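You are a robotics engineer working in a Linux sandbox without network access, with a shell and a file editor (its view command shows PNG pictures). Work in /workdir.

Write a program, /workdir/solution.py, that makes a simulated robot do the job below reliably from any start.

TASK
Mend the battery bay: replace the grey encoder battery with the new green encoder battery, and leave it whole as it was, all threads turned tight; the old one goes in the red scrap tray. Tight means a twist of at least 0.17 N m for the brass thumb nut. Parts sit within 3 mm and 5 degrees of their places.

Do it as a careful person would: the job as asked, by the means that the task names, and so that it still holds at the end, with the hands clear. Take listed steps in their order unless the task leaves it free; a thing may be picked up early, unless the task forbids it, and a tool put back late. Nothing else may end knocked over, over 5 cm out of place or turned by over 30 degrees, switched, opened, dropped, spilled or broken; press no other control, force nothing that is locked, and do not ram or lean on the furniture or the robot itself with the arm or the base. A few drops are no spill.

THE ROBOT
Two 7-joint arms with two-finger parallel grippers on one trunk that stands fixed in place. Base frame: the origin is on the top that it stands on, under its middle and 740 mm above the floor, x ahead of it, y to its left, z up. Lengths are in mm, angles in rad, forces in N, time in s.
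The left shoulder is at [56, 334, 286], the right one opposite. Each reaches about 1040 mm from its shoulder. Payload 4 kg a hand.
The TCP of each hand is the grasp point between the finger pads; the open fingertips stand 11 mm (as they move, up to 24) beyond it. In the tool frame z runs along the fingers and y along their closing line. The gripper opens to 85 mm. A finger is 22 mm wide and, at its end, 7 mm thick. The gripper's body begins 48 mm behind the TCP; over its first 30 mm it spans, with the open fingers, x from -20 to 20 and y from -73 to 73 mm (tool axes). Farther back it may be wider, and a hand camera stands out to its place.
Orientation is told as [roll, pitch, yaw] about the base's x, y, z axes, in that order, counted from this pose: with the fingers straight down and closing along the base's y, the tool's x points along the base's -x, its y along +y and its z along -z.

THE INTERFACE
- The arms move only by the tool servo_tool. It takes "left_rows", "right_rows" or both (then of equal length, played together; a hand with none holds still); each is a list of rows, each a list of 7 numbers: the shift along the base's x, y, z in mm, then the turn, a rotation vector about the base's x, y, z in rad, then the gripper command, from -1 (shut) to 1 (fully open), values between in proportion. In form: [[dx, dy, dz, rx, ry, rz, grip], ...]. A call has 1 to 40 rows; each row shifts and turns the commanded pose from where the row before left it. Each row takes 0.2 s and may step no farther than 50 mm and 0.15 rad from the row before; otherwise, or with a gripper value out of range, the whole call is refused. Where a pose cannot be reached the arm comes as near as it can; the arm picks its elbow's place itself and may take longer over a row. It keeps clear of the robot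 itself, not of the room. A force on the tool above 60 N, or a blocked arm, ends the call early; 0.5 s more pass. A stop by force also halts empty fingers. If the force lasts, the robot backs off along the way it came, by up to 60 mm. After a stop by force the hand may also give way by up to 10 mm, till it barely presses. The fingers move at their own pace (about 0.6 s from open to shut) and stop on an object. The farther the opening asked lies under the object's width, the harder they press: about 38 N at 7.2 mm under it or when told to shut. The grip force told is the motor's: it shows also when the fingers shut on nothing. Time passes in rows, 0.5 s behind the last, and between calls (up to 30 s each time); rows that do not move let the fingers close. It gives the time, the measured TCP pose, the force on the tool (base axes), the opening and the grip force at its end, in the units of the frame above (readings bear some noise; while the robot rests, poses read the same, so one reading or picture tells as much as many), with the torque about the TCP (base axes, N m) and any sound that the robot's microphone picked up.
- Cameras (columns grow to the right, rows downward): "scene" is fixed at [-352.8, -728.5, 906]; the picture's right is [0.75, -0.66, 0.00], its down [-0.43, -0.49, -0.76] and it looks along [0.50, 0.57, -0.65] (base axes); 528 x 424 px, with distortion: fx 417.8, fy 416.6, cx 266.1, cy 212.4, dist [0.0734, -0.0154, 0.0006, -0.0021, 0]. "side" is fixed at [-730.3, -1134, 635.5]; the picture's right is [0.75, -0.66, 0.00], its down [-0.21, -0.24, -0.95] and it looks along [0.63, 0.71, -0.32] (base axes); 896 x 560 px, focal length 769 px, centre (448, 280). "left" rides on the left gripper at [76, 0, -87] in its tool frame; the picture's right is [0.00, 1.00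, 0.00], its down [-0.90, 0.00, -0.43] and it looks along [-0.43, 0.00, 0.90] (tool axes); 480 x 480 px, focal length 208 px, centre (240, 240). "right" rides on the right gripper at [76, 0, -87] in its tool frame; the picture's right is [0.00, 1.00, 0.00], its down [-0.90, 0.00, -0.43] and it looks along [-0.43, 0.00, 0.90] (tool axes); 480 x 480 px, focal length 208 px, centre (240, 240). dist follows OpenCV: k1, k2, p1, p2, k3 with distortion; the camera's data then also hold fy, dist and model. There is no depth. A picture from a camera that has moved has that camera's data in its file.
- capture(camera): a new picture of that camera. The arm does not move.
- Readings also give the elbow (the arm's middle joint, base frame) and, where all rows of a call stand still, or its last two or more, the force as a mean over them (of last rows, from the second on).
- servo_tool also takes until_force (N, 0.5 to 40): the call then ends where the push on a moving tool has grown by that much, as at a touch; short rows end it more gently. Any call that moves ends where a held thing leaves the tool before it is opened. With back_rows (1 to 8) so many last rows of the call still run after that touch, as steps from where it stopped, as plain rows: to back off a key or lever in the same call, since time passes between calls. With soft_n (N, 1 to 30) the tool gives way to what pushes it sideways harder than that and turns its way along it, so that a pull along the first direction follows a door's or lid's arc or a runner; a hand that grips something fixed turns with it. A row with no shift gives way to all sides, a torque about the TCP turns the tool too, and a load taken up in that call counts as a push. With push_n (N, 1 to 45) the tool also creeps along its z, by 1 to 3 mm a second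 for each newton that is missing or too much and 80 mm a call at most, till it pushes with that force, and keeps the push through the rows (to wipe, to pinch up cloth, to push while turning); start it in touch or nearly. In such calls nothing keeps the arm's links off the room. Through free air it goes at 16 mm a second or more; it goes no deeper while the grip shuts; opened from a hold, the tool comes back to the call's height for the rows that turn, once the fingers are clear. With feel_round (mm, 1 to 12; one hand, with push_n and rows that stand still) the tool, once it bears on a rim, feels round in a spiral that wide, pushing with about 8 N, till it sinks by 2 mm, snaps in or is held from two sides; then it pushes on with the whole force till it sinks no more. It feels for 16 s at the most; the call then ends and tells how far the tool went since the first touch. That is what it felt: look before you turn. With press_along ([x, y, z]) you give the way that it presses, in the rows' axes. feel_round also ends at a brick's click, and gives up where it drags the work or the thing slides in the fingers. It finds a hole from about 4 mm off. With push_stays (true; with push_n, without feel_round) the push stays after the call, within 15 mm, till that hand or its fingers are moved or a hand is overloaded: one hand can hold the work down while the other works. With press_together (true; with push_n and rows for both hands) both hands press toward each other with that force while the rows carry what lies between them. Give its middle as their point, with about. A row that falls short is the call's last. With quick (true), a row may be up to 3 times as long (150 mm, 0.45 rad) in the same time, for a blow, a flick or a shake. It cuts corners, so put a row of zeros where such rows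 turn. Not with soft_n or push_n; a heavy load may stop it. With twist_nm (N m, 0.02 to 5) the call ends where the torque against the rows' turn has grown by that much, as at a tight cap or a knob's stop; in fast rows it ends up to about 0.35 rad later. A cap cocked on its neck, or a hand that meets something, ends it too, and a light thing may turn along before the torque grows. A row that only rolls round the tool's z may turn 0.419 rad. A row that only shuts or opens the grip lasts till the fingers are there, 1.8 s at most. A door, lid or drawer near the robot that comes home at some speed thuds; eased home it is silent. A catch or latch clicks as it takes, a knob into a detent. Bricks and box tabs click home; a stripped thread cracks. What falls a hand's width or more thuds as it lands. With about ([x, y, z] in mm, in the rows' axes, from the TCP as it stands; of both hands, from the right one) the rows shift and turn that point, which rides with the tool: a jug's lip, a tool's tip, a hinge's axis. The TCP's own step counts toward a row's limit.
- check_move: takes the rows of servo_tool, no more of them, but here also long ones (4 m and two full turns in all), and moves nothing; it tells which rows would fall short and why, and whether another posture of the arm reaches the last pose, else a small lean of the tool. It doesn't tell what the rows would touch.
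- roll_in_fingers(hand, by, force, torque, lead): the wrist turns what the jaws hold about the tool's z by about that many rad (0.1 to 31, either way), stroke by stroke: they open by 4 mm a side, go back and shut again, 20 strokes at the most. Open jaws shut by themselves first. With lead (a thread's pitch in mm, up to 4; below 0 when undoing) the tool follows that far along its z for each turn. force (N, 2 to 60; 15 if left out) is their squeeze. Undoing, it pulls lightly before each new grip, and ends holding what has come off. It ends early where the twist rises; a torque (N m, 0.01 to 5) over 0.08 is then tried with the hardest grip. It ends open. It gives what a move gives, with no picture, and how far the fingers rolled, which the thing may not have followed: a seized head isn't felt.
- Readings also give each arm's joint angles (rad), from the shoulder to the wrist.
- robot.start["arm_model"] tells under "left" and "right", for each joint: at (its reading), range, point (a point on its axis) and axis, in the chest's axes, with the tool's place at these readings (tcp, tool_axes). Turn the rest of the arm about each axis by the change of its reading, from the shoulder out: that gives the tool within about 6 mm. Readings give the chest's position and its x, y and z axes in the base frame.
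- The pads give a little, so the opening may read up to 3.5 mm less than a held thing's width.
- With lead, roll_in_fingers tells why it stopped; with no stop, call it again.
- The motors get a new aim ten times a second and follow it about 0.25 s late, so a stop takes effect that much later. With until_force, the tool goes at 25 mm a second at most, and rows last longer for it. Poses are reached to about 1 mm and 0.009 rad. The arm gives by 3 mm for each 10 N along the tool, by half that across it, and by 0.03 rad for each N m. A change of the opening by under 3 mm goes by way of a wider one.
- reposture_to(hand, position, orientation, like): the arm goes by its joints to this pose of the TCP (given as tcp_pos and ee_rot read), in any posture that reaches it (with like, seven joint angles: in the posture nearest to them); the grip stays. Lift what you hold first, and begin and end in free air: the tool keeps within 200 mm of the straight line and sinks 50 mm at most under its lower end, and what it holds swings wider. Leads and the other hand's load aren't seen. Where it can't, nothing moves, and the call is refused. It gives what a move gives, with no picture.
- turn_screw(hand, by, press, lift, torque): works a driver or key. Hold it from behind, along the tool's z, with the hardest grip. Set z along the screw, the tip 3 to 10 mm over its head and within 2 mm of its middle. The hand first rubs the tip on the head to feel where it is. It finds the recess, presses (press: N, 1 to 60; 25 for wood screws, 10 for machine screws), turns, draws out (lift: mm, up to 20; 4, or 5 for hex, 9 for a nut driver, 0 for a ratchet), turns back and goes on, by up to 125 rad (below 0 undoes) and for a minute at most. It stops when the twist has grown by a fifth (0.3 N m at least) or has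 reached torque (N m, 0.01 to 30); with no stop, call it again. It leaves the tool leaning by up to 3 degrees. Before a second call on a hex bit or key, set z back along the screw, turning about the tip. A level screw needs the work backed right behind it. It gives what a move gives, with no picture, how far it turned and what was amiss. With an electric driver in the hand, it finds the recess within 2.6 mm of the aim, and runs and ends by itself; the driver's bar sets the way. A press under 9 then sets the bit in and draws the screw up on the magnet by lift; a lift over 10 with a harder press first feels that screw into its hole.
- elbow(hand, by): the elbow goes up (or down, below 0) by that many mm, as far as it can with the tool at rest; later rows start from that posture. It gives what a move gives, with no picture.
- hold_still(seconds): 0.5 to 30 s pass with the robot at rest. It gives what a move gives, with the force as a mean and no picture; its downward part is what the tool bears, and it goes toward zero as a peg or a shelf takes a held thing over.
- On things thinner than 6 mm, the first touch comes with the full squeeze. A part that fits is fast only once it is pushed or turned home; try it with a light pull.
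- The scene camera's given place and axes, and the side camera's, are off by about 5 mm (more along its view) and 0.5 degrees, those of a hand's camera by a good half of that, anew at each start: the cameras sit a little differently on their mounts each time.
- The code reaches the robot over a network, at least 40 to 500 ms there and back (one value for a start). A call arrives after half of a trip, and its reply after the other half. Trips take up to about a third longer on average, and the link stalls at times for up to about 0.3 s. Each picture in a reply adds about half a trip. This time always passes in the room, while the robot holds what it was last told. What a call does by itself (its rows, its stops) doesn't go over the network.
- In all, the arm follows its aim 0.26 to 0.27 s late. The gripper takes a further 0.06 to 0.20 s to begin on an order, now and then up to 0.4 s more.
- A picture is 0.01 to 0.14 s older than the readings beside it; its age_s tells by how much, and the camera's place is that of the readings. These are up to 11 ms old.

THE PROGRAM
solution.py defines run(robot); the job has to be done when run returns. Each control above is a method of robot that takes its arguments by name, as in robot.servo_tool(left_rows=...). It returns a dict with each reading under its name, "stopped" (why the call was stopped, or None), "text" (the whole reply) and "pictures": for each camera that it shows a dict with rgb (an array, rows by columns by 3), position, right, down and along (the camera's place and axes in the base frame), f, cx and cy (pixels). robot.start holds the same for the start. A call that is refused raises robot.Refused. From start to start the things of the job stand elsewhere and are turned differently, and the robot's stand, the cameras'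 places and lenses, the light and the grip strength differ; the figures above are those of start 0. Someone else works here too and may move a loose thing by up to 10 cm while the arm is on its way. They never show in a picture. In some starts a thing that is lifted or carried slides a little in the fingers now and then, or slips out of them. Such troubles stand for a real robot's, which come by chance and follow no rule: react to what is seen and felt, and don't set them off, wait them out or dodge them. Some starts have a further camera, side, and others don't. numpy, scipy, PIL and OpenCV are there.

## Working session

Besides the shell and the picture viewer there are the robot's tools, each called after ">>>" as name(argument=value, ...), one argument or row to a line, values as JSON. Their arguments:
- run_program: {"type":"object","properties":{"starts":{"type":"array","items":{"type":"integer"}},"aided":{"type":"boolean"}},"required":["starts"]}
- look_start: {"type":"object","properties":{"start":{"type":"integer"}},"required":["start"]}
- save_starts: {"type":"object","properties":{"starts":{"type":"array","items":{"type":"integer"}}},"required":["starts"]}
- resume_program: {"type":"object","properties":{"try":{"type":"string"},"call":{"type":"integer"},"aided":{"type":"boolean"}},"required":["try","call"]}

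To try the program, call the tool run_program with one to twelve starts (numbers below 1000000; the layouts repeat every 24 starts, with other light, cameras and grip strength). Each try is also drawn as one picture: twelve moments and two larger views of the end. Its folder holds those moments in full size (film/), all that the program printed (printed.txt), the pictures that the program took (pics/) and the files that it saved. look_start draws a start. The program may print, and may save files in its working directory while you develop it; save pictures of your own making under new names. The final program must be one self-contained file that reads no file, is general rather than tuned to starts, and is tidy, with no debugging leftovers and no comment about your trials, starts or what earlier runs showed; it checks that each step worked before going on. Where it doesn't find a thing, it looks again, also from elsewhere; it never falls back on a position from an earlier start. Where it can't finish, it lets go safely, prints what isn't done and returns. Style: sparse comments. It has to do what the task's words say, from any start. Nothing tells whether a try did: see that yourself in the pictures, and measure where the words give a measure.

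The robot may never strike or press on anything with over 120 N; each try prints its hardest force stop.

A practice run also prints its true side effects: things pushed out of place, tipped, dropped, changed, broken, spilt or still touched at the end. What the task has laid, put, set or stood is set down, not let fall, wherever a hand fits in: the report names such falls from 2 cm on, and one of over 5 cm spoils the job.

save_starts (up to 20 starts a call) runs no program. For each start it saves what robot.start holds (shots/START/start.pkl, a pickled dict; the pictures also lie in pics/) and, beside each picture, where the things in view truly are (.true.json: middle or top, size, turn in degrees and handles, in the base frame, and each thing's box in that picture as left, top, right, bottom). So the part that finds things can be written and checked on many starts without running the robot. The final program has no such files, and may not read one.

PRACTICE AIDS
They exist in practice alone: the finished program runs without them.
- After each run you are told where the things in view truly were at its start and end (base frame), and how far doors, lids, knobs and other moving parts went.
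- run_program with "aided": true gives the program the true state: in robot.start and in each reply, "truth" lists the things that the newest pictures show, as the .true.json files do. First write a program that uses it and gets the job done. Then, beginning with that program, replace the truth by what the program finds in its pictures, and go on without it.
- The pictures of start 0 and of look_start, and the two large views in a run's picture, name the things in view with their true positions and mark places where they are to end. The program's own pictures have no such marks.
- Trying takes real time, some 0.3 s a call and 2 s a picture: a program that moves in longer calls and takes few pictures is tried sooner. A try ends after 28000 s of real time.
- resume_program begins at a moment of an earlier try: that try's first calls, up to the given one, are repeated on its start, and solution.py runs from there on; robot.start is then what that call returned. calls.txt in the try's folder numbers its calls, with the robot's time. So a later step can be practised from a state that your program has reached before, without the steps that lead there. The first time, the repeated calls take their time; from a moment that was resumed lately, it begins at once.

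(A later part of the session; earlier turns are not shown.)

View /tmp/s.png

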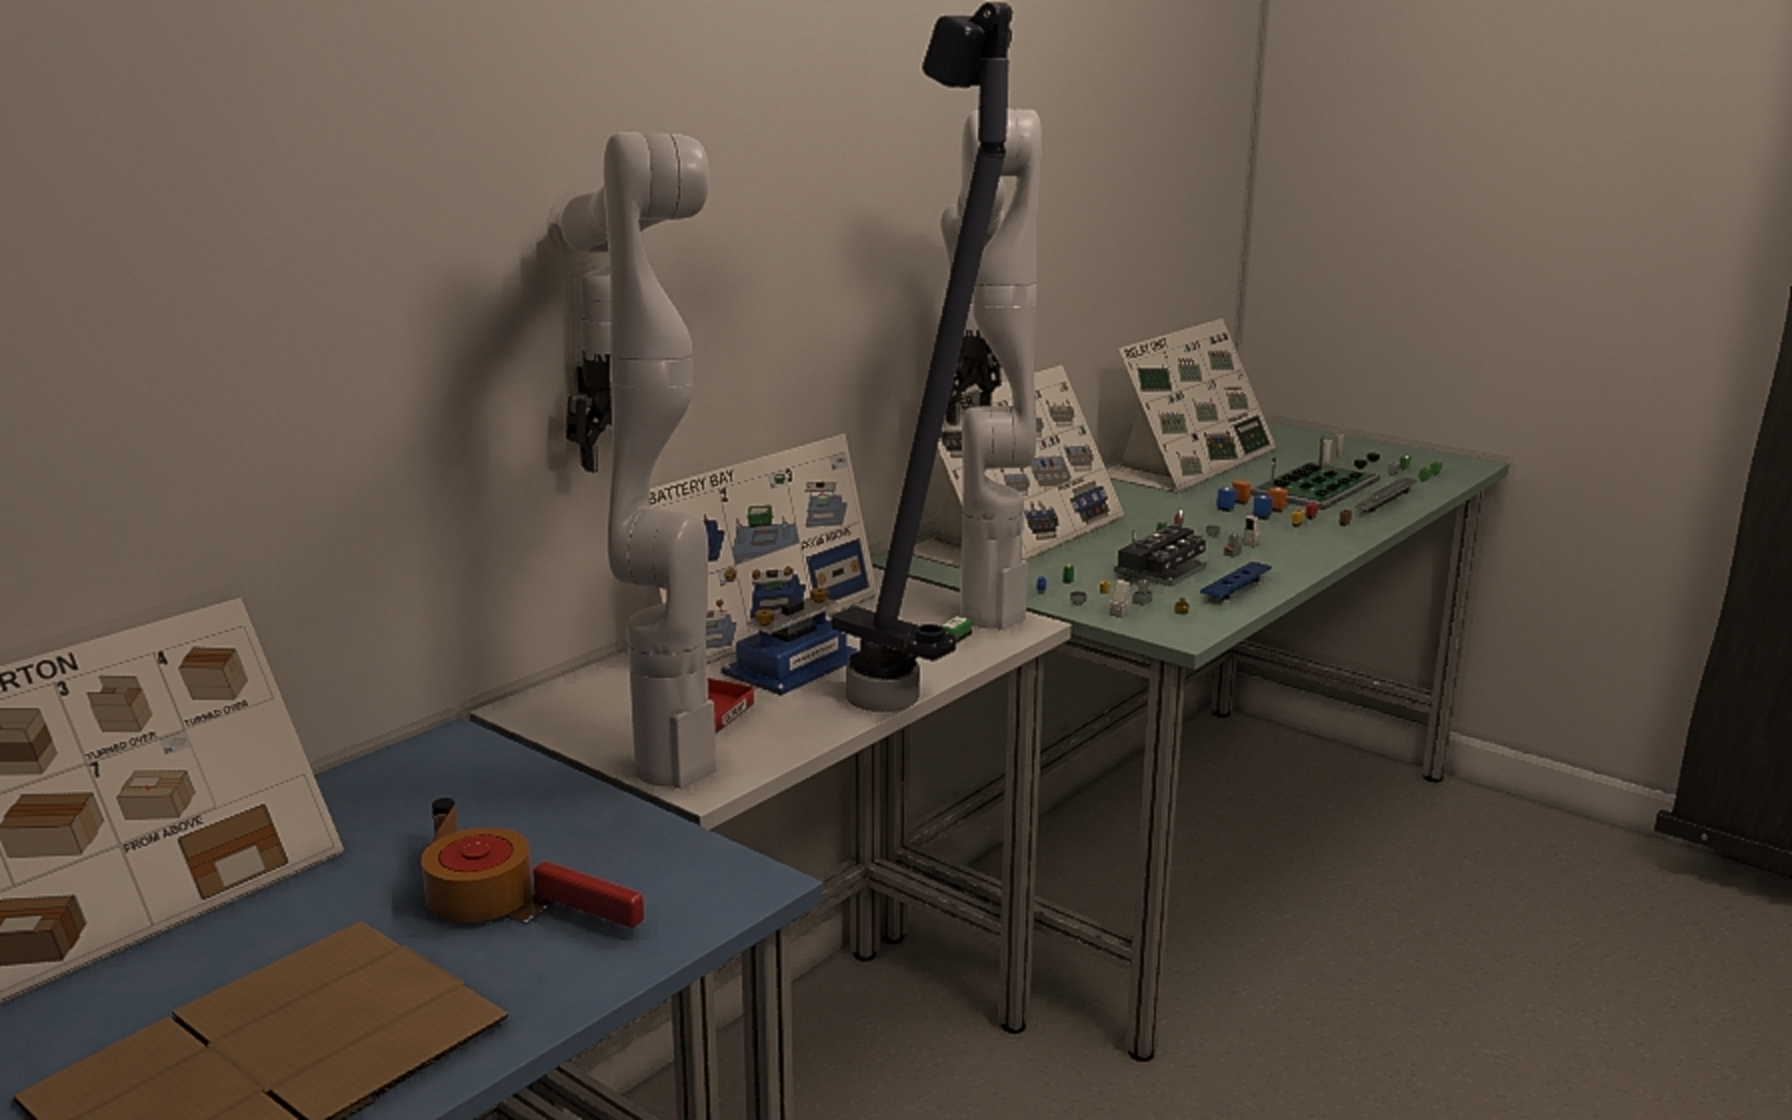

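```bash
mkdir -p /workdir/dev; cd /workdir/dev; cat > lib0.py <<'E'
import numpy as np, cv2, json
from scipy.spatial.transform import Rotation as Rot
R0=np.diag([-1.,1,-1])
def down(yaw): return Rot.from_euler('z',yaw,degrees=True).as_matrix()@R0
class B:
    def __init__(s,robot):
        s.r=robot; s.st=robot.start; s.g={h:min(1,s.st[h+'_grip_width']/42.5-1) for h in('left','right')}
    def pos(s,h): return np.array(s.st[h+'_tcp_pos'],float)
    def rot(s,h): return Rot.from_euler('xyz',s.st[h+'_ee_rot']).as_matrix()@R0
    def show(s,h,tag=''):
        t=s.st
        print(tag,h,'t',t['time'],'p',t[h+'_tcp_pos'],'r',np.round(np.degrees(t[h+'_ee_rot']),1).tolist(),'q',np.round(t[h+'_joint angles'],2).tolist(),'F',t[h+'_ft_force'],'T',t[h+'_torque'],'w',t[h+'_grip_width'],t[h+'_gripper_force'],'stop',t['stopped'],s.extra())
    def extra(s):
        return [l for l in s.st['text'].split('\n') if not l.startswith(('left_','right_','chest','time','truth'))]
    def servo(s,h,rows,**k):
        s.st=s.r.servo_tool(**{h+'_rows':[[float(x) for x in r] for r in rows]},**k); s.g[h]=rows[-1][6]
        return s.st
    def rows(s,h,p=None,R=None,g=None,step=30,turn=None):
        d=np.zeros(3) if p is None else np.array(p,float)-s.pos(h)
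        w=np.zeros(3) if R is None else Rot.from_matrix(R@s.rot(h).T).as_rotvec()
        if turn is not None: w=np.array([0,0,np.radians(turn)])
        n=int(max(1,np.ceil(np.linalg.norm(d)/step),np.ceil(np.linalg.norm(w)/0.14)))
        g=s.g[h] if g is None else g
        return [[*(d/n),*(w/n),g]]*n
    def move(s,h,p=None,R=None,g=None,step=30,turn=None,tag='',**k):
        rows=s.rows(h,p,R,g,step,turn)
        for i in range(0,len(rows),40):
            s.servo(h,rows[i:i+40],**k)
            if s.st['stopped']: break
        s.show(h,tag)
    def check(s,h,p,R):
        d=np.array(p,float)-s.pos(h); w=Rot.from_matrix(R@s.rot(h).T).as_rotvec()
        r=s.r.check_move(**{h+'_rows':[[*map(float,d),*map(float,w),s.g[h]]]})
        print('check',h,p,r['text'][:600])
        return r
    def grip(s,h,w,tag=''):
        s.servo(h,[[0,0,0,0,0,0,max(-1,min(1,w/42.5-1))]]); s.show(h,tag)
    def cap(s,c):
        r=s.r.capture(camera=c); return r['pictures'][c]
E
cat > e1.py <<'E'
def run(robot):
    b=B(robot)
    b.move('left',[250,560,400])
    print(b.st.keys(), list(b.st['pictures']))
    b.move('left',[230,330,420],turn=-30)
    b.move('left',[200,100,400],turn=-100)
    b.move('left',[150,0,300],down(180)); b.cap('left'); b.cap('side')
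    b.move('left',[115,0,170],down(180)); b.cap('left')
    b.move('left',[115,0,130],down(180)); b.cap('left'); b.cap('side')
    r=b.check('left',[115,0,70],down(90)); print(r.keys())
    b.check('left',[115,56,92],down(90))
    b.check('left',[115,-56,92],down(90))
    b.check('left',[115,56,92],down(10))
    b.move('left',[130,0,170],down(90)); b.cap('left')
    b.move('left',[150,0,300],down(90)); b.cap('left')
    b.move('left',[170,0,280],down(0)); b.cap('left'); b.cap('side')
    b.move('left',[100,-150,200],down(90)); b.cap('left'); b.cap('side')
    b.move('left',[43,-220,100],down(180)); b.cap('left'); b.cap('side')
E
cat lib0.py e1.py > ../solution.py
```

```text
(no output)
```

>>> run_program(
  starts=[0],
  aided=true,
)

```text
start 0: the program ran to its end; ended at 33 s after 28 calls; force stops 0; side effects: none; picture: runs/003_start0/film.png
truly, at the start (base frame, mm): battery cover middle [115.0, 0.0, 87.0], turned -90.0 degrees; green encoder battery middle [43.0, -235.0, 13.0], turned -67.0 degrees; brass thumb nut middle [115.0, 56.0, 90.0], turned -90.0 degrees; brass thumb nut middle [115.0, -56.0, 90.0], turned -90.0 degrees; grey encoder battery middle [115.0, 0.0, 63.0], turned -90.0 degrees; gripper leaflet middle [214.0, -690.0, 133.0], turned -90.0 degrees; carton leaflet middle [234.0, 910.0, 133.0], turned -90.0 degrees; red tape gun middle [-86.0, 644.0, 29.0], turned 10.0 degrees
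truly, at the end (base frame, mm): battery cover middle [115.0, 0.0, 87.0], turned -90.0 degrees; green encoder battery middle [43.0, -235.0, 13.0], turned -67.0 degrees; brass thumb nut middle [115.0, 56.0, 90.0], turned -90.0 degrees; brass thumb nut middle [115.0, -56.0, 90.0], turned -90.0 degrees; grey encoder battery middle [115.0, 0.0, 63.0], turned -90.0 degrees; blue air fitting middle [10.0, -470.0, 13.0], turned -90.0 degrees; knurled nut middle [-60.0, -470.0, 8.0], turned -90.0 degrees; gripper finger middle [-135.0, -471.0, 26.0], turned 90.0 degrees; gripper leaflet middle [214.0, -690.0, 133.0], turned -90.0 degrees; jaw sensor middle [5.0, -540.0, 14.0], turned -90.0 degrees; battery leaflet middle [266.0, 88.0, 128.0], turned -89.0 degrees; spacer bush middle [-65.0, -540.0, 8.0], turned -180.0 degrees; scrap tray middle [44.0, 165.0, 13.0], turned -109.0 degrees; sliding jaw middle [-135.0, -543.0, 19.0], turned 90.0 degrees; brass piston middle [-205.0, -540.0, 12.0], turned -180.0 degrees

dict_keys(['stopped', 'text', 'every row is in reach', 'truth', 'pictures'])
check left [115, 56, 92] every row is in reach
check left [115, -56, 92] every row is in reach
check left [115, 56, 92] every row is in reach
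 left t 20.8 p [127.5, -2.1, 172.1] r [-1.4, 1.1, 100.1] q [0.48, 0.6, -1.31, 2.04, 0.72, 1.04, -0.76] F [-0.1, -1.3, -0.8] T [-0.03, -0.02, 0.02] w 85.2 0.1 stop stopped in row 12 (left hand): the arm was blocked (upper arm on something outside); the commanded pose is now the measured one ["left joints allow a turn about the tool's z of: [4.538, -2.967]", 'the left upper arm leant on something, up to 70 N', 'hardest press of base, trunk or arm so far: 70 N', 'stops so far: 1', 'stopped in row 12 (left hand): the arm was blocked (upper arm on something outside); the commanded pose is now the measured one']
 left t 22.9 p [149.5, -2.2, 301.3] r [0.0, 0.4, 89.9] q [0.25, 0.54, -1.6, 1.75, 0.55, 1.43, -0.37] F [-0.3, 0.0, -0.2] T [0.01, -0.05, -0.03] w 85.2 0.2 stop None ["left joints allow a turn about the tool's z of: [4.014, -3.142]", 'hardest press of base, trunk or arm so far: 70 N', 'stops so far: 1']
 left t 25.4 p [156.2, -0.1, 303.1] r [-2.4, -0.2, 73.0] q [0.25, 0.55, -1.63, 1.75, 0.59, 1.45, -0.11] F [-0.7, 1.3, -0.2] T [-0.01, -0.01, -0.01] w 85.2 0.1 stop stopped in row 4 (left hand): the arm was blocked (upper arm on something outside); the commanded pose is now the measured one ["left joints allow a turn about the tool's z of: [3.665, -3.491]", 'the left upper arm leant on something, up to 76 N', 'hardest press of base, trunk or arm so far: 76 N', 'stops so far: 2', 'stopped in row 4 (left hand): the arm was blocked (upper arm on something outside); the commanded pose is now the measured one']
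 left t 28.3 p [98.3, -151.5, 200.0] r [0.1, -0.2, 89.6] q [0.87, 0.8, -1.16, 1.51, 0.74, 1.32, -0.52] F [-0.1, 0.8, -0.3] T [0.0, -0.02, -0.05] w 85.2 0.1 stop None ["left joints allow a turn about the tool's z of: [4.014, -3.665]", 'hardest press of base, trunk or arm so far: 76 N', 'stops so far: 2']
 left t 31.9 p [54.6, -206.6, 116.8] r [0.0, 0.0, 165.2] q [1.18, 0.85, -0.74, 1.43, 0.6, 1.09, -1.77] F [0.1, 0.0, -0.2] T [0.01, 0.0, 0.02] w 85.2 0.0 stop None ["left hand out of reach, approached as far as the arm can: row 11 (row 11: the arm would meet the robot's body; short by 10.0 mm and 0.14 rad)", "left joints allow a turn about the tool's z of: [0.175, 0.0]", 'hardest press of base, trunk or arm so far: 76 N', 'stops so far: 2']
```

```bash
cd /workdir/runs/003_start0; ls . pics film | tr '\n' ' '; cat calls.txt | cut -c1-150 | head -8; head -c 4000 printed.txt
```

```text
.: calls.txt film film.png pics printed.txt solution.py  film: 00_0s.png 01_9s.png 02_9s.png 03_15s.png 04_15s.png 05_21s.png 06_21s.png 07_26s.png 08_26s.png 09_32s.png 10_32s.png 11_33s.png  pics: 000_left.json 000_left.png 000_right.json 000_right.png 000_scene.json 000_scene.png 000_side.json 000_side.png 006_left.json 006_left.png 007_side.json 007_side.png 009_left.json 009_left.png 012_left.json 012_left.png 013_side.json 013_side.png 020_left.json 020_left.png 022_left.json 022_left.png 024_left.json 024_left.png 025_side.json 025_side.png 028_left.json 028_left.png 029_side.json 029_side.png 032_left.json 032_left.png 033_side.json 033_side.png 1 1.9 s servo_tool
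2 4.4 s servo_tool
3 8.5 s servo_tool
4 10.9 s servo_tool
5 11.1 s capture
6 11.4 s capture
7 13.2 s servo_tool
8 13.4 s capture
 left t 1.9 p [248.5, 559.5, 398.3] r [0.1, -0.1, 0.0] q [-0.78, -0.05, 0.1, 1.61, 0.0, 1.57, -2.26] F [0.3, -0.8, -0.5] T [0.01, 0.01, 0.01] w 85.2 0.1 stop None ["left joints allow a turn about the tool's z of: [5.236, -0.698]"]
dict_keys(['stopped', 'text', 'time', 'left_tcp_pos', 'left_ee_rot', 'left_ft_force', 'left_torque', 'left_grip_width', 'left_gripper_force', 'left_joint angles', 'left_elbow', 'right_tcp_pos', 'right_ee_rot', 'right_ft_force', 'right_torque', 'right_grip_width', 'right_gripper_force', 'right_joint angles', 'right_elbow', "left joints allow a turn about the tool's z of", 'chest position', 'chest axes', 'truth', 'pictures']) []
 left t 4.4 p [229.7, 329.6, 422.7] r [0.2, 0.0, -29.9] q [-0.54, -0.36, -0.29, 1.74, -0.1, 1.74, -2.36] F [0.2, 0.3, -0.1] T [0.01, 0.01, 0.0] w 85.2 0.0 stop None ["left joints allow a turn about the tool's z of: [6.283, -1.745]"]
 left t 8.5 p [202.3, 100.6, 399.3] r [0.0, -0.2, -129.8] q [-0.0, -0.14, -0.83, 1.64, -0.11, 1.6, -1.7] F [0.8, -1.2, 0.2] T [-0.04, 0.03, -0.05] w 85.2 0.0 stop None ["left joints allow a turn about the tool's z of: [4.887, -2.269]"]
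 left t 10.9 p [148.5, -1.3, 300.1] r [0.1, 0.1, 179.5] q [0.39, 0.24, -1.11, 1.75, 0.23, 1.29, -1.55] F [0.0, -0.5, -0.4] T [-0.02, 0.01, 0.03] w 85.2 0.0 stop None ["left joints allow a turn about the tool's z of: [5.585, -1.571]"]
 left t 13.2 p [115.3, 1.1, 169.8] r [-0.2, 0.0, -179.9] q [0.65, 0.42, -0.98, 2.05, 0.45, 0.91, -1.88] F [0.3, -0.4, -0.8] T [0.01, 0.03, -0.01] w 85.2 0.0 stop None ["left joints allow a turn about the tool's z of: [5.934, -1.571]"]
 left t 15.4 p [115.6, -0.5, 132.0] r [-0.1, 0.1, -179.9] q [0.74, 0.49, -0.89, 2.1, 0.54, 0.79, -1.97] F [0.2, -0.7, 0.1] T [0.01, 0.0, -0.01] w 85.2 0.1 stop None ["left joints allow a turn about the tool's z of: [5.934, -2.618]"]
check left [115, 0, 70] every row is in reach
dict_keys(['stopped', 'text', 'every row is in reach', 'truth', 'pictures'])
check left [115, 56, 92] every row is in reach
check left [115, -56, 92] every row is in reach
check left [115, 56, 92] every row is in reach
 left t 20.8 p [127.5, -2.1, 172.1] r [-1.4, 1.1, 100.1] q [0.48, 0.6, -1.31, 2.04, 0.72, 1.04, -0.76] F [-0.1, -1.3, -0.8] T [-0.03, -0.02, 0.02] w 85.2 0.1 stop stopped in row 12 (left hand): the arm was blocked (upper arm on something outside); the commanded pose is now the measured one ["left joints allow a turn about the tool's z of: [4.538, -2.967]", 'the left upper arm leant on something, up to 70 N', 'hardest press of base, trunk or arm so far: 70 N', 'stops so far: 1', 'stopped in row 12 (left hand): the arm was blocked (upper arm on something outside); the commanded pose is now the measured one']
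 left t 22.9 p [149.5, -2.2, 301.3] r [0.0, 0.4, 89.9] q [0.25, 0.54, -1.6, 1.75, 0.55, 1.43, -0.37] F [-0.3, 0.0, -0.2] T [0.01, -0.05, -0.03] w 85.2 0.2 stop None ["left joints allow a turn about the tool's z of: [4.014, -3.142]", 'hardest press of base, trunk or arm so far: 70 N', 'stops so far: 1']
 left t 25.4 p [156.2, -0.1, 303.1] r [-2.4, -0.2, 73.0] q [0.25, 0.55, -1.63, 1.75, 0.59, 1.45, -0.11] F [-0.7, 1.3, -0.2] T [-0.01, -0.01, -0.01] w 85.2 0.1 stop stopped in row 4 (left hand): the arm was blocked (upper arm on something outside); the commanded pose is now the measured one ["left joints allow a turn about the tool's z of: [3.665, -3.491]", 'the left upper arm leant on something, up to 76 N', 'hardest press of base, trunk or arm so far: 76 N', 'stops so far: 2', 'stopped in row 4 (left hand): the arm was blocked (upper arm on something outside); the commanded pose is now the measured one']
 left t 28.3 p [98.3, -151.5, 200.0] r [0.1, -0.2, 89.6] q [0.87, 0.8, -1.16, 1.51, 0.74, 1.32, -0.52] F [-0.1, 0.8, -0.3] T [0.0, -0.02, -0.05] w 85.2 0.1 stop None ["left joints allow a turn about the tool's z of: [4.014, -3.665]", 'hardest press of base, trunk or arm so far: 76 N', 'stops so far: 2']
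 left t 31.9 p [54.6, -206.6, 116.8] r [0.0, 0.0, 165.2] q [1.18, 
```

View /workdir/runs/003_start0/film.png

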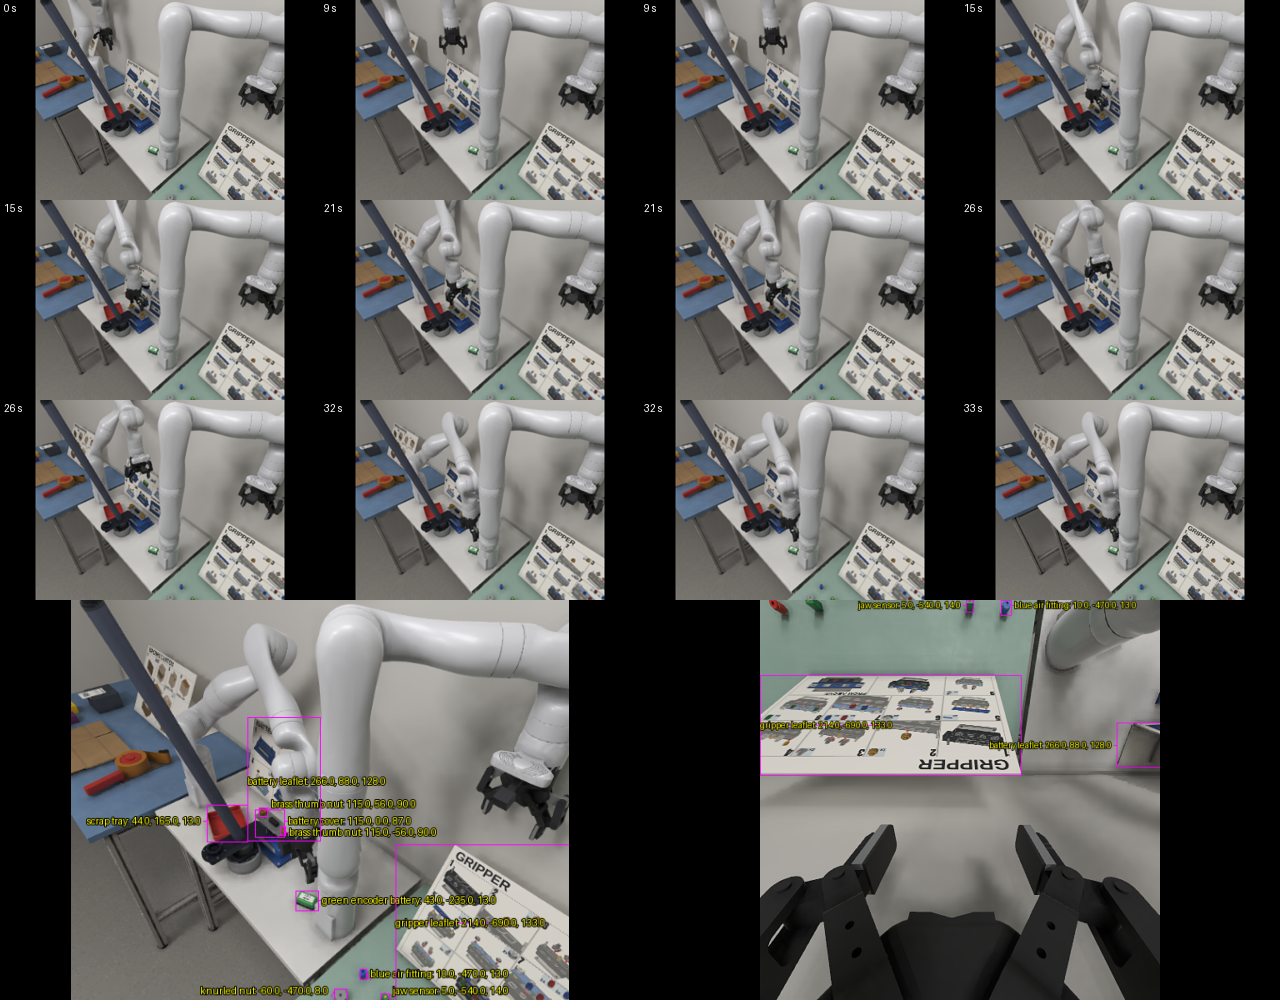

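```bash
cd /workdir; cat > dev/mont.py <<'E'
import sys,cv2,numpy as np
# mont.py out cols scale files...
out,cols,sc=sys.argv[1],int(sys.argv[2]),float(sys.argv[3])
ims=[]
for f in sys.argv[4:]:
    crop=None
    if '@' in f: f,c=f.split('@'); crop=list(map(int,c.split(',')))
    a=cv2.imread(f)
    if crop: a=a[crop[1]:crop[3],crop[0]:crop[2]]
    a=cv2.resize(a,None,fx=sc,fy=sc,interpolation=cv2.INTER_CUBIC if sc>1 else cv2.INTER_AREA)
    cv2.putText(a,f.split('/')[-1][:-4],(3,12),0,0.45,(0,255,255),1); ims.append(a)
h=max(a.shape[0] for a in ims); w=max(a.shape[1] for a in ims)
rows=-(-len(ims)//cols); M=np.zeros((rows*h,cols*w,3),np.uint8)
for i,a in enumerate(ims): M[i//cols*h:i//cols*h+a.shape[0],i%cols*w:i%cols*w+a.shape[1]]=a
cv2.imwrite(out,M)
E
cd runs/003_start0/pics; python3 /workdir/dev/mont.py /tmp/m.png 3 1.35 006_left.png 009_left.png 012_left.png 020_left.png 028_left.png 032_left.png
```

```text
(no output)
```

View /tmp/m.png

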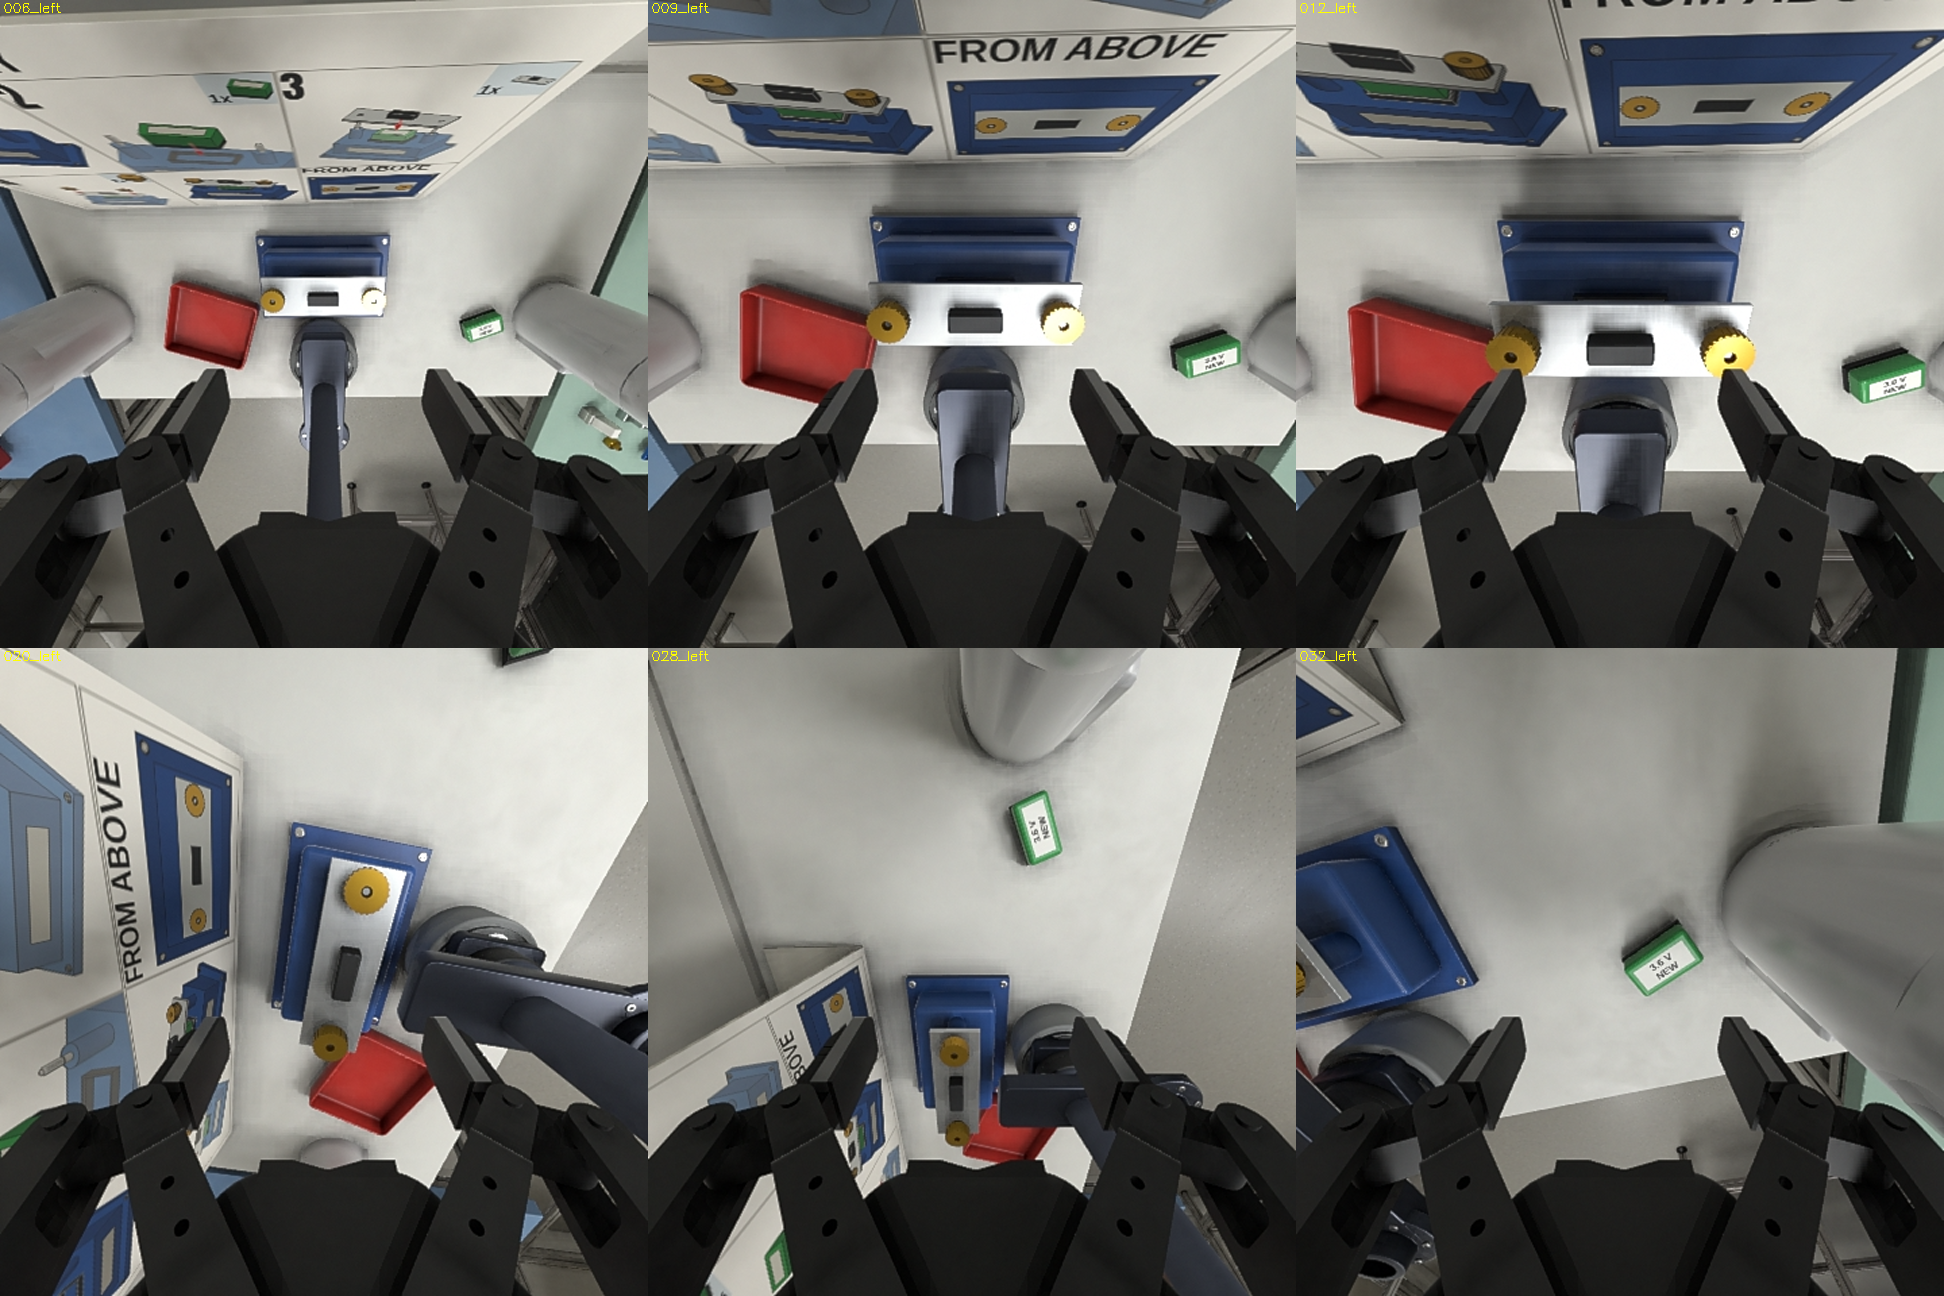

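```bash
cd /workdir/dev; cat >> lib0.py <<'E'
    def fk(s,h,q):
        m=s.r.start['arm_model'][h] if 'arm_model' in s.r.start else ARM[h]
        R=np.eye(3); t=np.array([0,0,285.7]); P=[];A=[]
        for a,p,q0,qi in zip(m['axis'],m['point'],m['at'],q):
            a=np.array(a);p=np.array(p); P.append(R@p+t); A.append(R@a)
            Ri=Rot.from_rotvec(a/np.linalg.norm(a)*(qi-q0)).as_matrix(); t=t+R@(p-Ri@p); R=R@Ri
        return R@m['tcp']+t,R@np.array(m['tool_axes']).T,np.array(P),np.array(A)
    def ik(s,h,p,R,q3=0):
        sg=1 if h=='left' else -1
        w=np.array(p)-310*R[:,2]
        az=np.arctan2(w[1]-330*sg,w[0]-60); yaw=np.arctan2(-R[1,0],-R[0,0])
        q=np.array([-sg*az,0.3,q3,1.8,0,1.04,(sg*(az-yaw))%(2*np.pi)-np.pi])
        for i in range(60):
            t,Rt,P,A=s.fk(h,q)
            e=np.r_[(p-t)/300,Rot.from_matrix(R@Rt.T).as_rotvec()]
            if np.linalg.norm(e)<1e-4: break
            J=np.vstack([np.cross(A,t-P).T/300,A.T]); J[:,2]=0
            d=J.T@np.linalg.solve(J@J.T+1e-3*np.eye(6),e); q+=d*min(1,0.4/abs(d).max())
        return q
    def go(s,h,p,R,tag='go'):
        p=np.array(p,float); q=s.ik(h,p,R)
        try:
            s.st=s.r.reposture_to(hand=h,position=p.tolist(),orientation=Rot.from_matrix(R@R0).as_euler('xyz').tolist(),like=q.tolist())
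        except s.r.Refused as e:
            print('REFUSED',p,q.round(2),e); return False
        s.show(h,tag+' like %s'%q.round(2).tolist()); return True
    def truth(s,*names):
        for t in s.st.get('truth',[]):
            if any(n in t['name'] for n in names): print('   TRUE',t['name'],t.get('centre'),t.get('yaw'),t.get('tilt'))
    def look(s,c,*names):
        r=s.r.capture(camera=c); tr=r.get('truth',[])
        if isinstance(tr,dict): tr=tr.get('things',[])
        for t in tr:
            if any(n in t['name'] for n in names): print('   TRUE',t['name'],t.get('centre'),t.get('yaw'),t.get('tilt'))
        return r['pictures'][c]
    def roll(s,h,**k):
        s.st=s.r.roll_in_fingers(hand=h,**k); s.show(h,'roll %s'%k)
E
cat > e2.py <<'E'
def run(robot):
    b=B(robot); h='left'
    b.move(h,[250,560,400])
    b.go(h,[240,330,420],down(-90))
    b.go(h,[180,130,380],down(180))
    b.go(h,[150,80,300],down(90))
    b.go(h,[130,88,230],Rot.from_euler('y',-10,degrees=True).as_matrix()@down(0)); b.look(h)
    b.go(h,[130,0,200],down(0)); b.look(h)
    b.go(h,[115,-56,150],down(90)); b.look(h,'nut')
    b.grip(h,40)
    b.move(h,[115,-56,125],down(90)); b.look(h)
    b.move(h,[115,-56,106],down(90),step=10,until_force=5); b.look(h)
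    b.grip(h,22); b.look(h,'thumb')
    b.roll(h,by=-3.0,force=15,torque=0.5,lead=-1.0); b.look(h,'thumb')
    b.roll(h,by=-6.28,force=15,lead=-1.0); b.look(h,'thumb')
    b.roll(h,by=-31,force=15,lead=-1.0); b.look(h,'thumb'); b.look('side')
E
cat lib0.py e2.py > ../solution.py
```

```text
(no output)
```

>>> run_program(
  starts=[0],
  aided=true,
)

```text
start 0: the program ran to its end; ended at 151 s after 24 calls; force stops 0; side effects: none; picture: runs/004_start0/film.png
truly, at the start (base frame, mm): battery cover middle [115.0, 0.0, 87.0], turned -90.0 degrees; green encoder battery middle [43.0, -235.0, 13.0], turned -67.0 degrees; brass thumb nut middle [115.0, 56.0, 90.0], turned -90.0 degrees; brass thumb nut middle [115.0, -56.0, 90.0], turned -90.0 degrees; grey encoder battery middle [115.0, 0.0, 63.0], turned -90.0 degrees; gripper leaflet middle [214.0, -690.0, 133.0], turned -90.0 degrees; carton leaflet middle [234.0, 910.0, 133.0], turned -90.0 degrees; red tape gun middle [-86.0, 644.0, 29.0], turned 10.0 degrees
truly, at the end (base frame, mm): battery cover middle [115.0, 0.0, 87.0], turned -90.0 degrees; green encoder battery middle [43.0, -235.0, 13.0], turned -67.0 degrees; brass thumb nut middle [115.0, 56.0, 90.0], turned -90.0 degrees; brass thumb nut middle [115.0, -56.0, 94.0], turned 121.0 degrees; grey encoder battery middle [115.0, 0.0, 63.0], turned -90.0 degrees; battery leaflet middle [266.0, 88.0, 128.0], turned -89.0 degrees; scrap tray middle [44.0, 165.0, 13.0], turned -109.0 degrees; gripper leaflet middle [214.0, -690.0, 133.0], turned -90.0 degrees; blue air fitting middle [10.0, -470.0, 13.0], turned -90.0 degrees
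.3, 0.6, 0.6] T [0.01, -0.03, 0.0] w 85.2 0.0 stop None []
go like [1.43, 0.39, 0.0, 1.93, -0.0, 0.82, 0.14] left t 25.5 p [114.9, -56.3, 149.8] r [0.0, 0.0, 90.0] q [1.42, 0.39, -0.01, 1.93, 0.01, 0.82, 0.13] F [0.3, 0.3, -0.1] T [0.0, -0.05, -0.03] w 85.2 0.1 stop None []
   TRUE brass thumb nut [115.0, 56.0, 90.0] -90.0 0
   TRUE brass thumb nut [115.0, -56.0, 90.0] -90.0 0
 left t 27.3 p [114.9, -56.2, 149.8] r [-0.1, 0.0, 90.0] q [1.42, 0.39, -0.01, 1.93, 0.01, 0.82, 0.13] F [0.6, 0.0, -0.6] T [-0.01, -0.01, 0.01] w 40.3 0.0 stop None ["left joints allow a turn about the tool's z of: [4.014, -4.014]"]
 left t 28.2 p [114.7, -56.1, 124.9] r [0.0, -0.1, 90.0] q [1.41, 0.44, -0.02, 1.96, 0.01, 0.74, 0.13] F [-0.1, 0.2, 0.2] T [-0.02, -0.03, 0.01] w 40.3 0.0 stop None ["left joints allow a turn about the tool's z of: [4.014, -4.014]"]
 left t 30.1 p [114.7, -56.3, 106.0] r [-0.1, 0.0, 90.0] q [1.41, 0.48, -0.02, 1.98, 0.02, 0.68, 0.13] F [-0.3, -0.1, 0.0] T [0.01, -0.01, 0.01] w 40.3 0.1 stop None ["left joints allow a turn about the tool's z of: [4.014, -4.014]"]
 left t 31.5 p [115.0, -56.4, 106.3] r [0.0, 0.0, 90.0] q [1.41, 0.48, -0.02, 1.99, 0.02, 0.68, 0.13] F [0.9, 0.0, -0.2] T [0.0, 0.02, 0.0] w 24.7 9.5 stop None ["left joints allow a turn about the tool's z of: [4.014, -4.014]"]
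   TRUE brass thumb nut [115.0, 56.0, 90.0] -90.0 0
   TRUE brass thumb nut [115.0, -56.0, 90.0] -90.0 0
roll {'by': -3.0, 'force': 15, 'torque': 0.5, 'lead': -1.0} left t 43.6 p [115.1, -55.4, 106.8] r [-0.1, 0.0, -98.1] q [1.96, 0.56, 0.76, 2.01, -0.55, 0.79, -2.31] F [0.3, 0.6, 0.4] T [0.01, -0.01, 0.0] w 37.6 0.1 stop None ['fingers rolled: -3.002', 'strokes: 2']
   TRUE brass thumb nut [115.0, 56.0, 90.0] -90.0 0
   TRUE brass thumb nut [115.0, -56.0, 90.0] 82.0 0
roll {'by': -6.28, 'force': 15, 'lead': -1.0} left t 80.5 p [115.7, -54.8, 107.8] r [-0.1, -0.2, -98.5] q [1.86, 0.52, 0.61, 2.01, -0.44, 0.74, -2.41] F [0.5, 0.1, 0.6] T [0.0, -0.05, -0.01] w 37.6 0.1 stop None ['fingers rolled: -6.283', 'strokes: 3']
   TRUE brass thumb nut [115.0, 56.0, 90.0] -90.0 0
   TRUE brass thumb nut [115.0, -56.0, 91.0] 82.0 0
roll {'by': -31, 'force': 15, 'lead': -1.0} left t 150.1 p [115.0, -56.1, 110.2] r [0.6, -0.4, -58.8] q [1.95, 0.54, 0.72, 2.0, -0.49, 0.78, -3.06] F [-0.1, -0.4, 0.6] T [0.03, 0.02, -0.01] w 37.6 0.0 stop None ['fingers rolled: -13.265', 'strokes: 5']
   TRUE brass thumb nut [115.0, 56.0, 90.0] -90.0 0
   TRUE brass thumb nut [115.0, -56.0, 94.0] 121.0 0
```

```bash
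cd /workdir/runs/004_start0; head -6 printed.txt | cut -c1-200; cd pics; python3 /workdir/dev/mont.py /tmp/m.png 3 1.3 $(ls *left.png | sed -n '2,7p')
```

```text
 left t 1.9 p [248.8, 559.2, 398.8] r [0.1, -0.1, 0.0] q [-0.78, -0.05, 0.1, 1.61, 0.0, 1.57, -2.26] F [0.3, -0.8, -0.5] T [0.01, 0.01, 0.01] w 85.2 0.1 stop None ["left joints allow a turn about the 
go like [-0.01, -0.32, 0.0, 1.75, -0.0, 1.71, -1.56] left t 4.9 p [239.6, 329.3, 419.7] r [0.0, 0.3, -89.9] q [-0.04, -0.32, -0.03, 1.75, -0.0, 1.71, -1.56] F [0.2, 0.3, -0.1] T [0.01, 0.01, 0.0] w 85
go like [1.02, -0.19, 0.0, 1.79, -0.0, 1.54, -1.02] left t 8.5 p [179.7, 129.8, 379.5] r [-0.2, -0.1, 179.9] q [1.01, -0.19, -0.01, 1.79, -0.0, 1.54, -1.02] F [0.7, -1.1, -0.1] T [-0.05, 0.02, -0.05] 
go like [1.22, -0.08, 0.0, 1.96, -0.0, 1.26, 0.35] left t 13.3 p [149.8, 80.2, 300.0] r [0.0, 0.1, 90.0] q [1.19, -0.08, -0.03, 1.96, -0.0, 1.26, 0.35] F [-0.1, -0.3, -0.6] T [-0.04, 0.0, 0.03] w 85.2
go like [1.5, -0.05, 0.0, 2.2, 0.21, 0.99, 1.53] left t 17.7 p [129.9, 88.1, 229.6] r [0.1, -10.2, 0.0] q [1.33, -0.04, -0.17, 2.19, 0.2, 0.99, 1.53] F [-0.3, -0.1, 0.0] T [0.0, -0.01, 0.0] w 85.2 0.1
go like [1.36, 0.2, 0.0, 2.01, -0.0, 0.93, 1.78] left t 19.6 p [130.1, -0.5, 199.8] r [0.1, -0.1, 0.0] q [1.3, 0.21, -0.06, 2.0, 0.02, 0.93, 1.76] F [0.3, 0.6, 0.6] T [0.01, -0.03, 0.0] w 85.2 0.0 sto
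```

View /tmp/m.png

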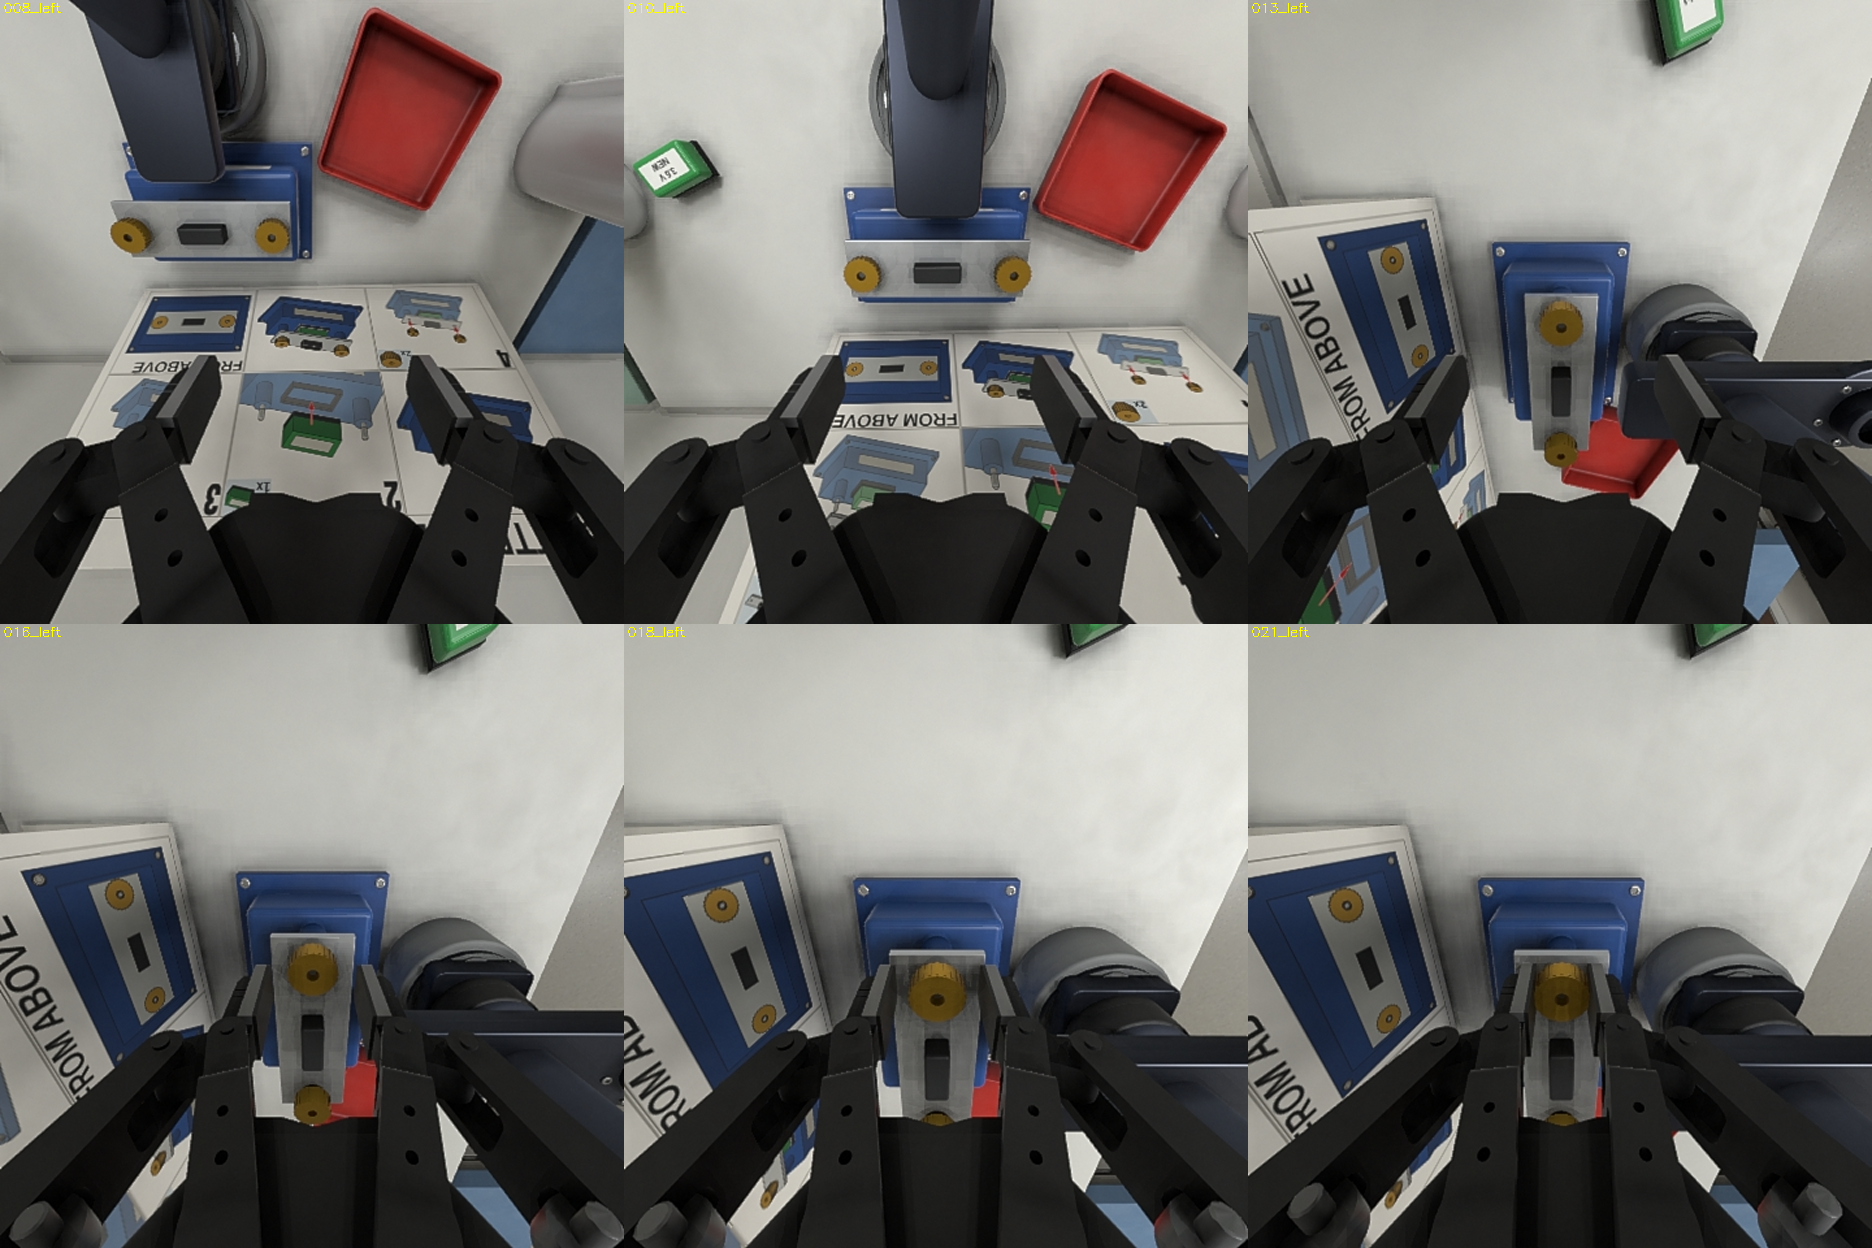

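```bash
cd /workdir/dev; python3 -c "
import pickle
print('ARM=',pickle.load(open('../shots/0/start.pkl','rb'))['arm_model'])" >> lib0.py
cat > e3.py <<'E'
def run(robot):
    b=B.__new__(B); b.r=robot; b.st=robot.hold_still(seconds=0.5); b.g={'left':37.6/42.5-1,'right':1}; h='left'
    for i in range(5):
        b.roll(h,by=-6.28,force=15,lead=-1.0); b.look(h,'thumb')
        if b.st['left_grip_width']<30: break
    b.g[h]=20/42.5-1
    b.move(h,b.pos(h)+[0,0,25],step=5,until_force=8); b.look(h,'thumb')
    b.go(h,[115,-56,150],down(90)); b.look(h,'thumb')
E
cat lib0.py e3.py > ../solution.py; tail -4 ../runs/004_start0/calls.txt
```

```text
21 80.8 s capture
22 150.1 s roll_in_fingers
23 150.3 s capture
24 150.6 s capture
```

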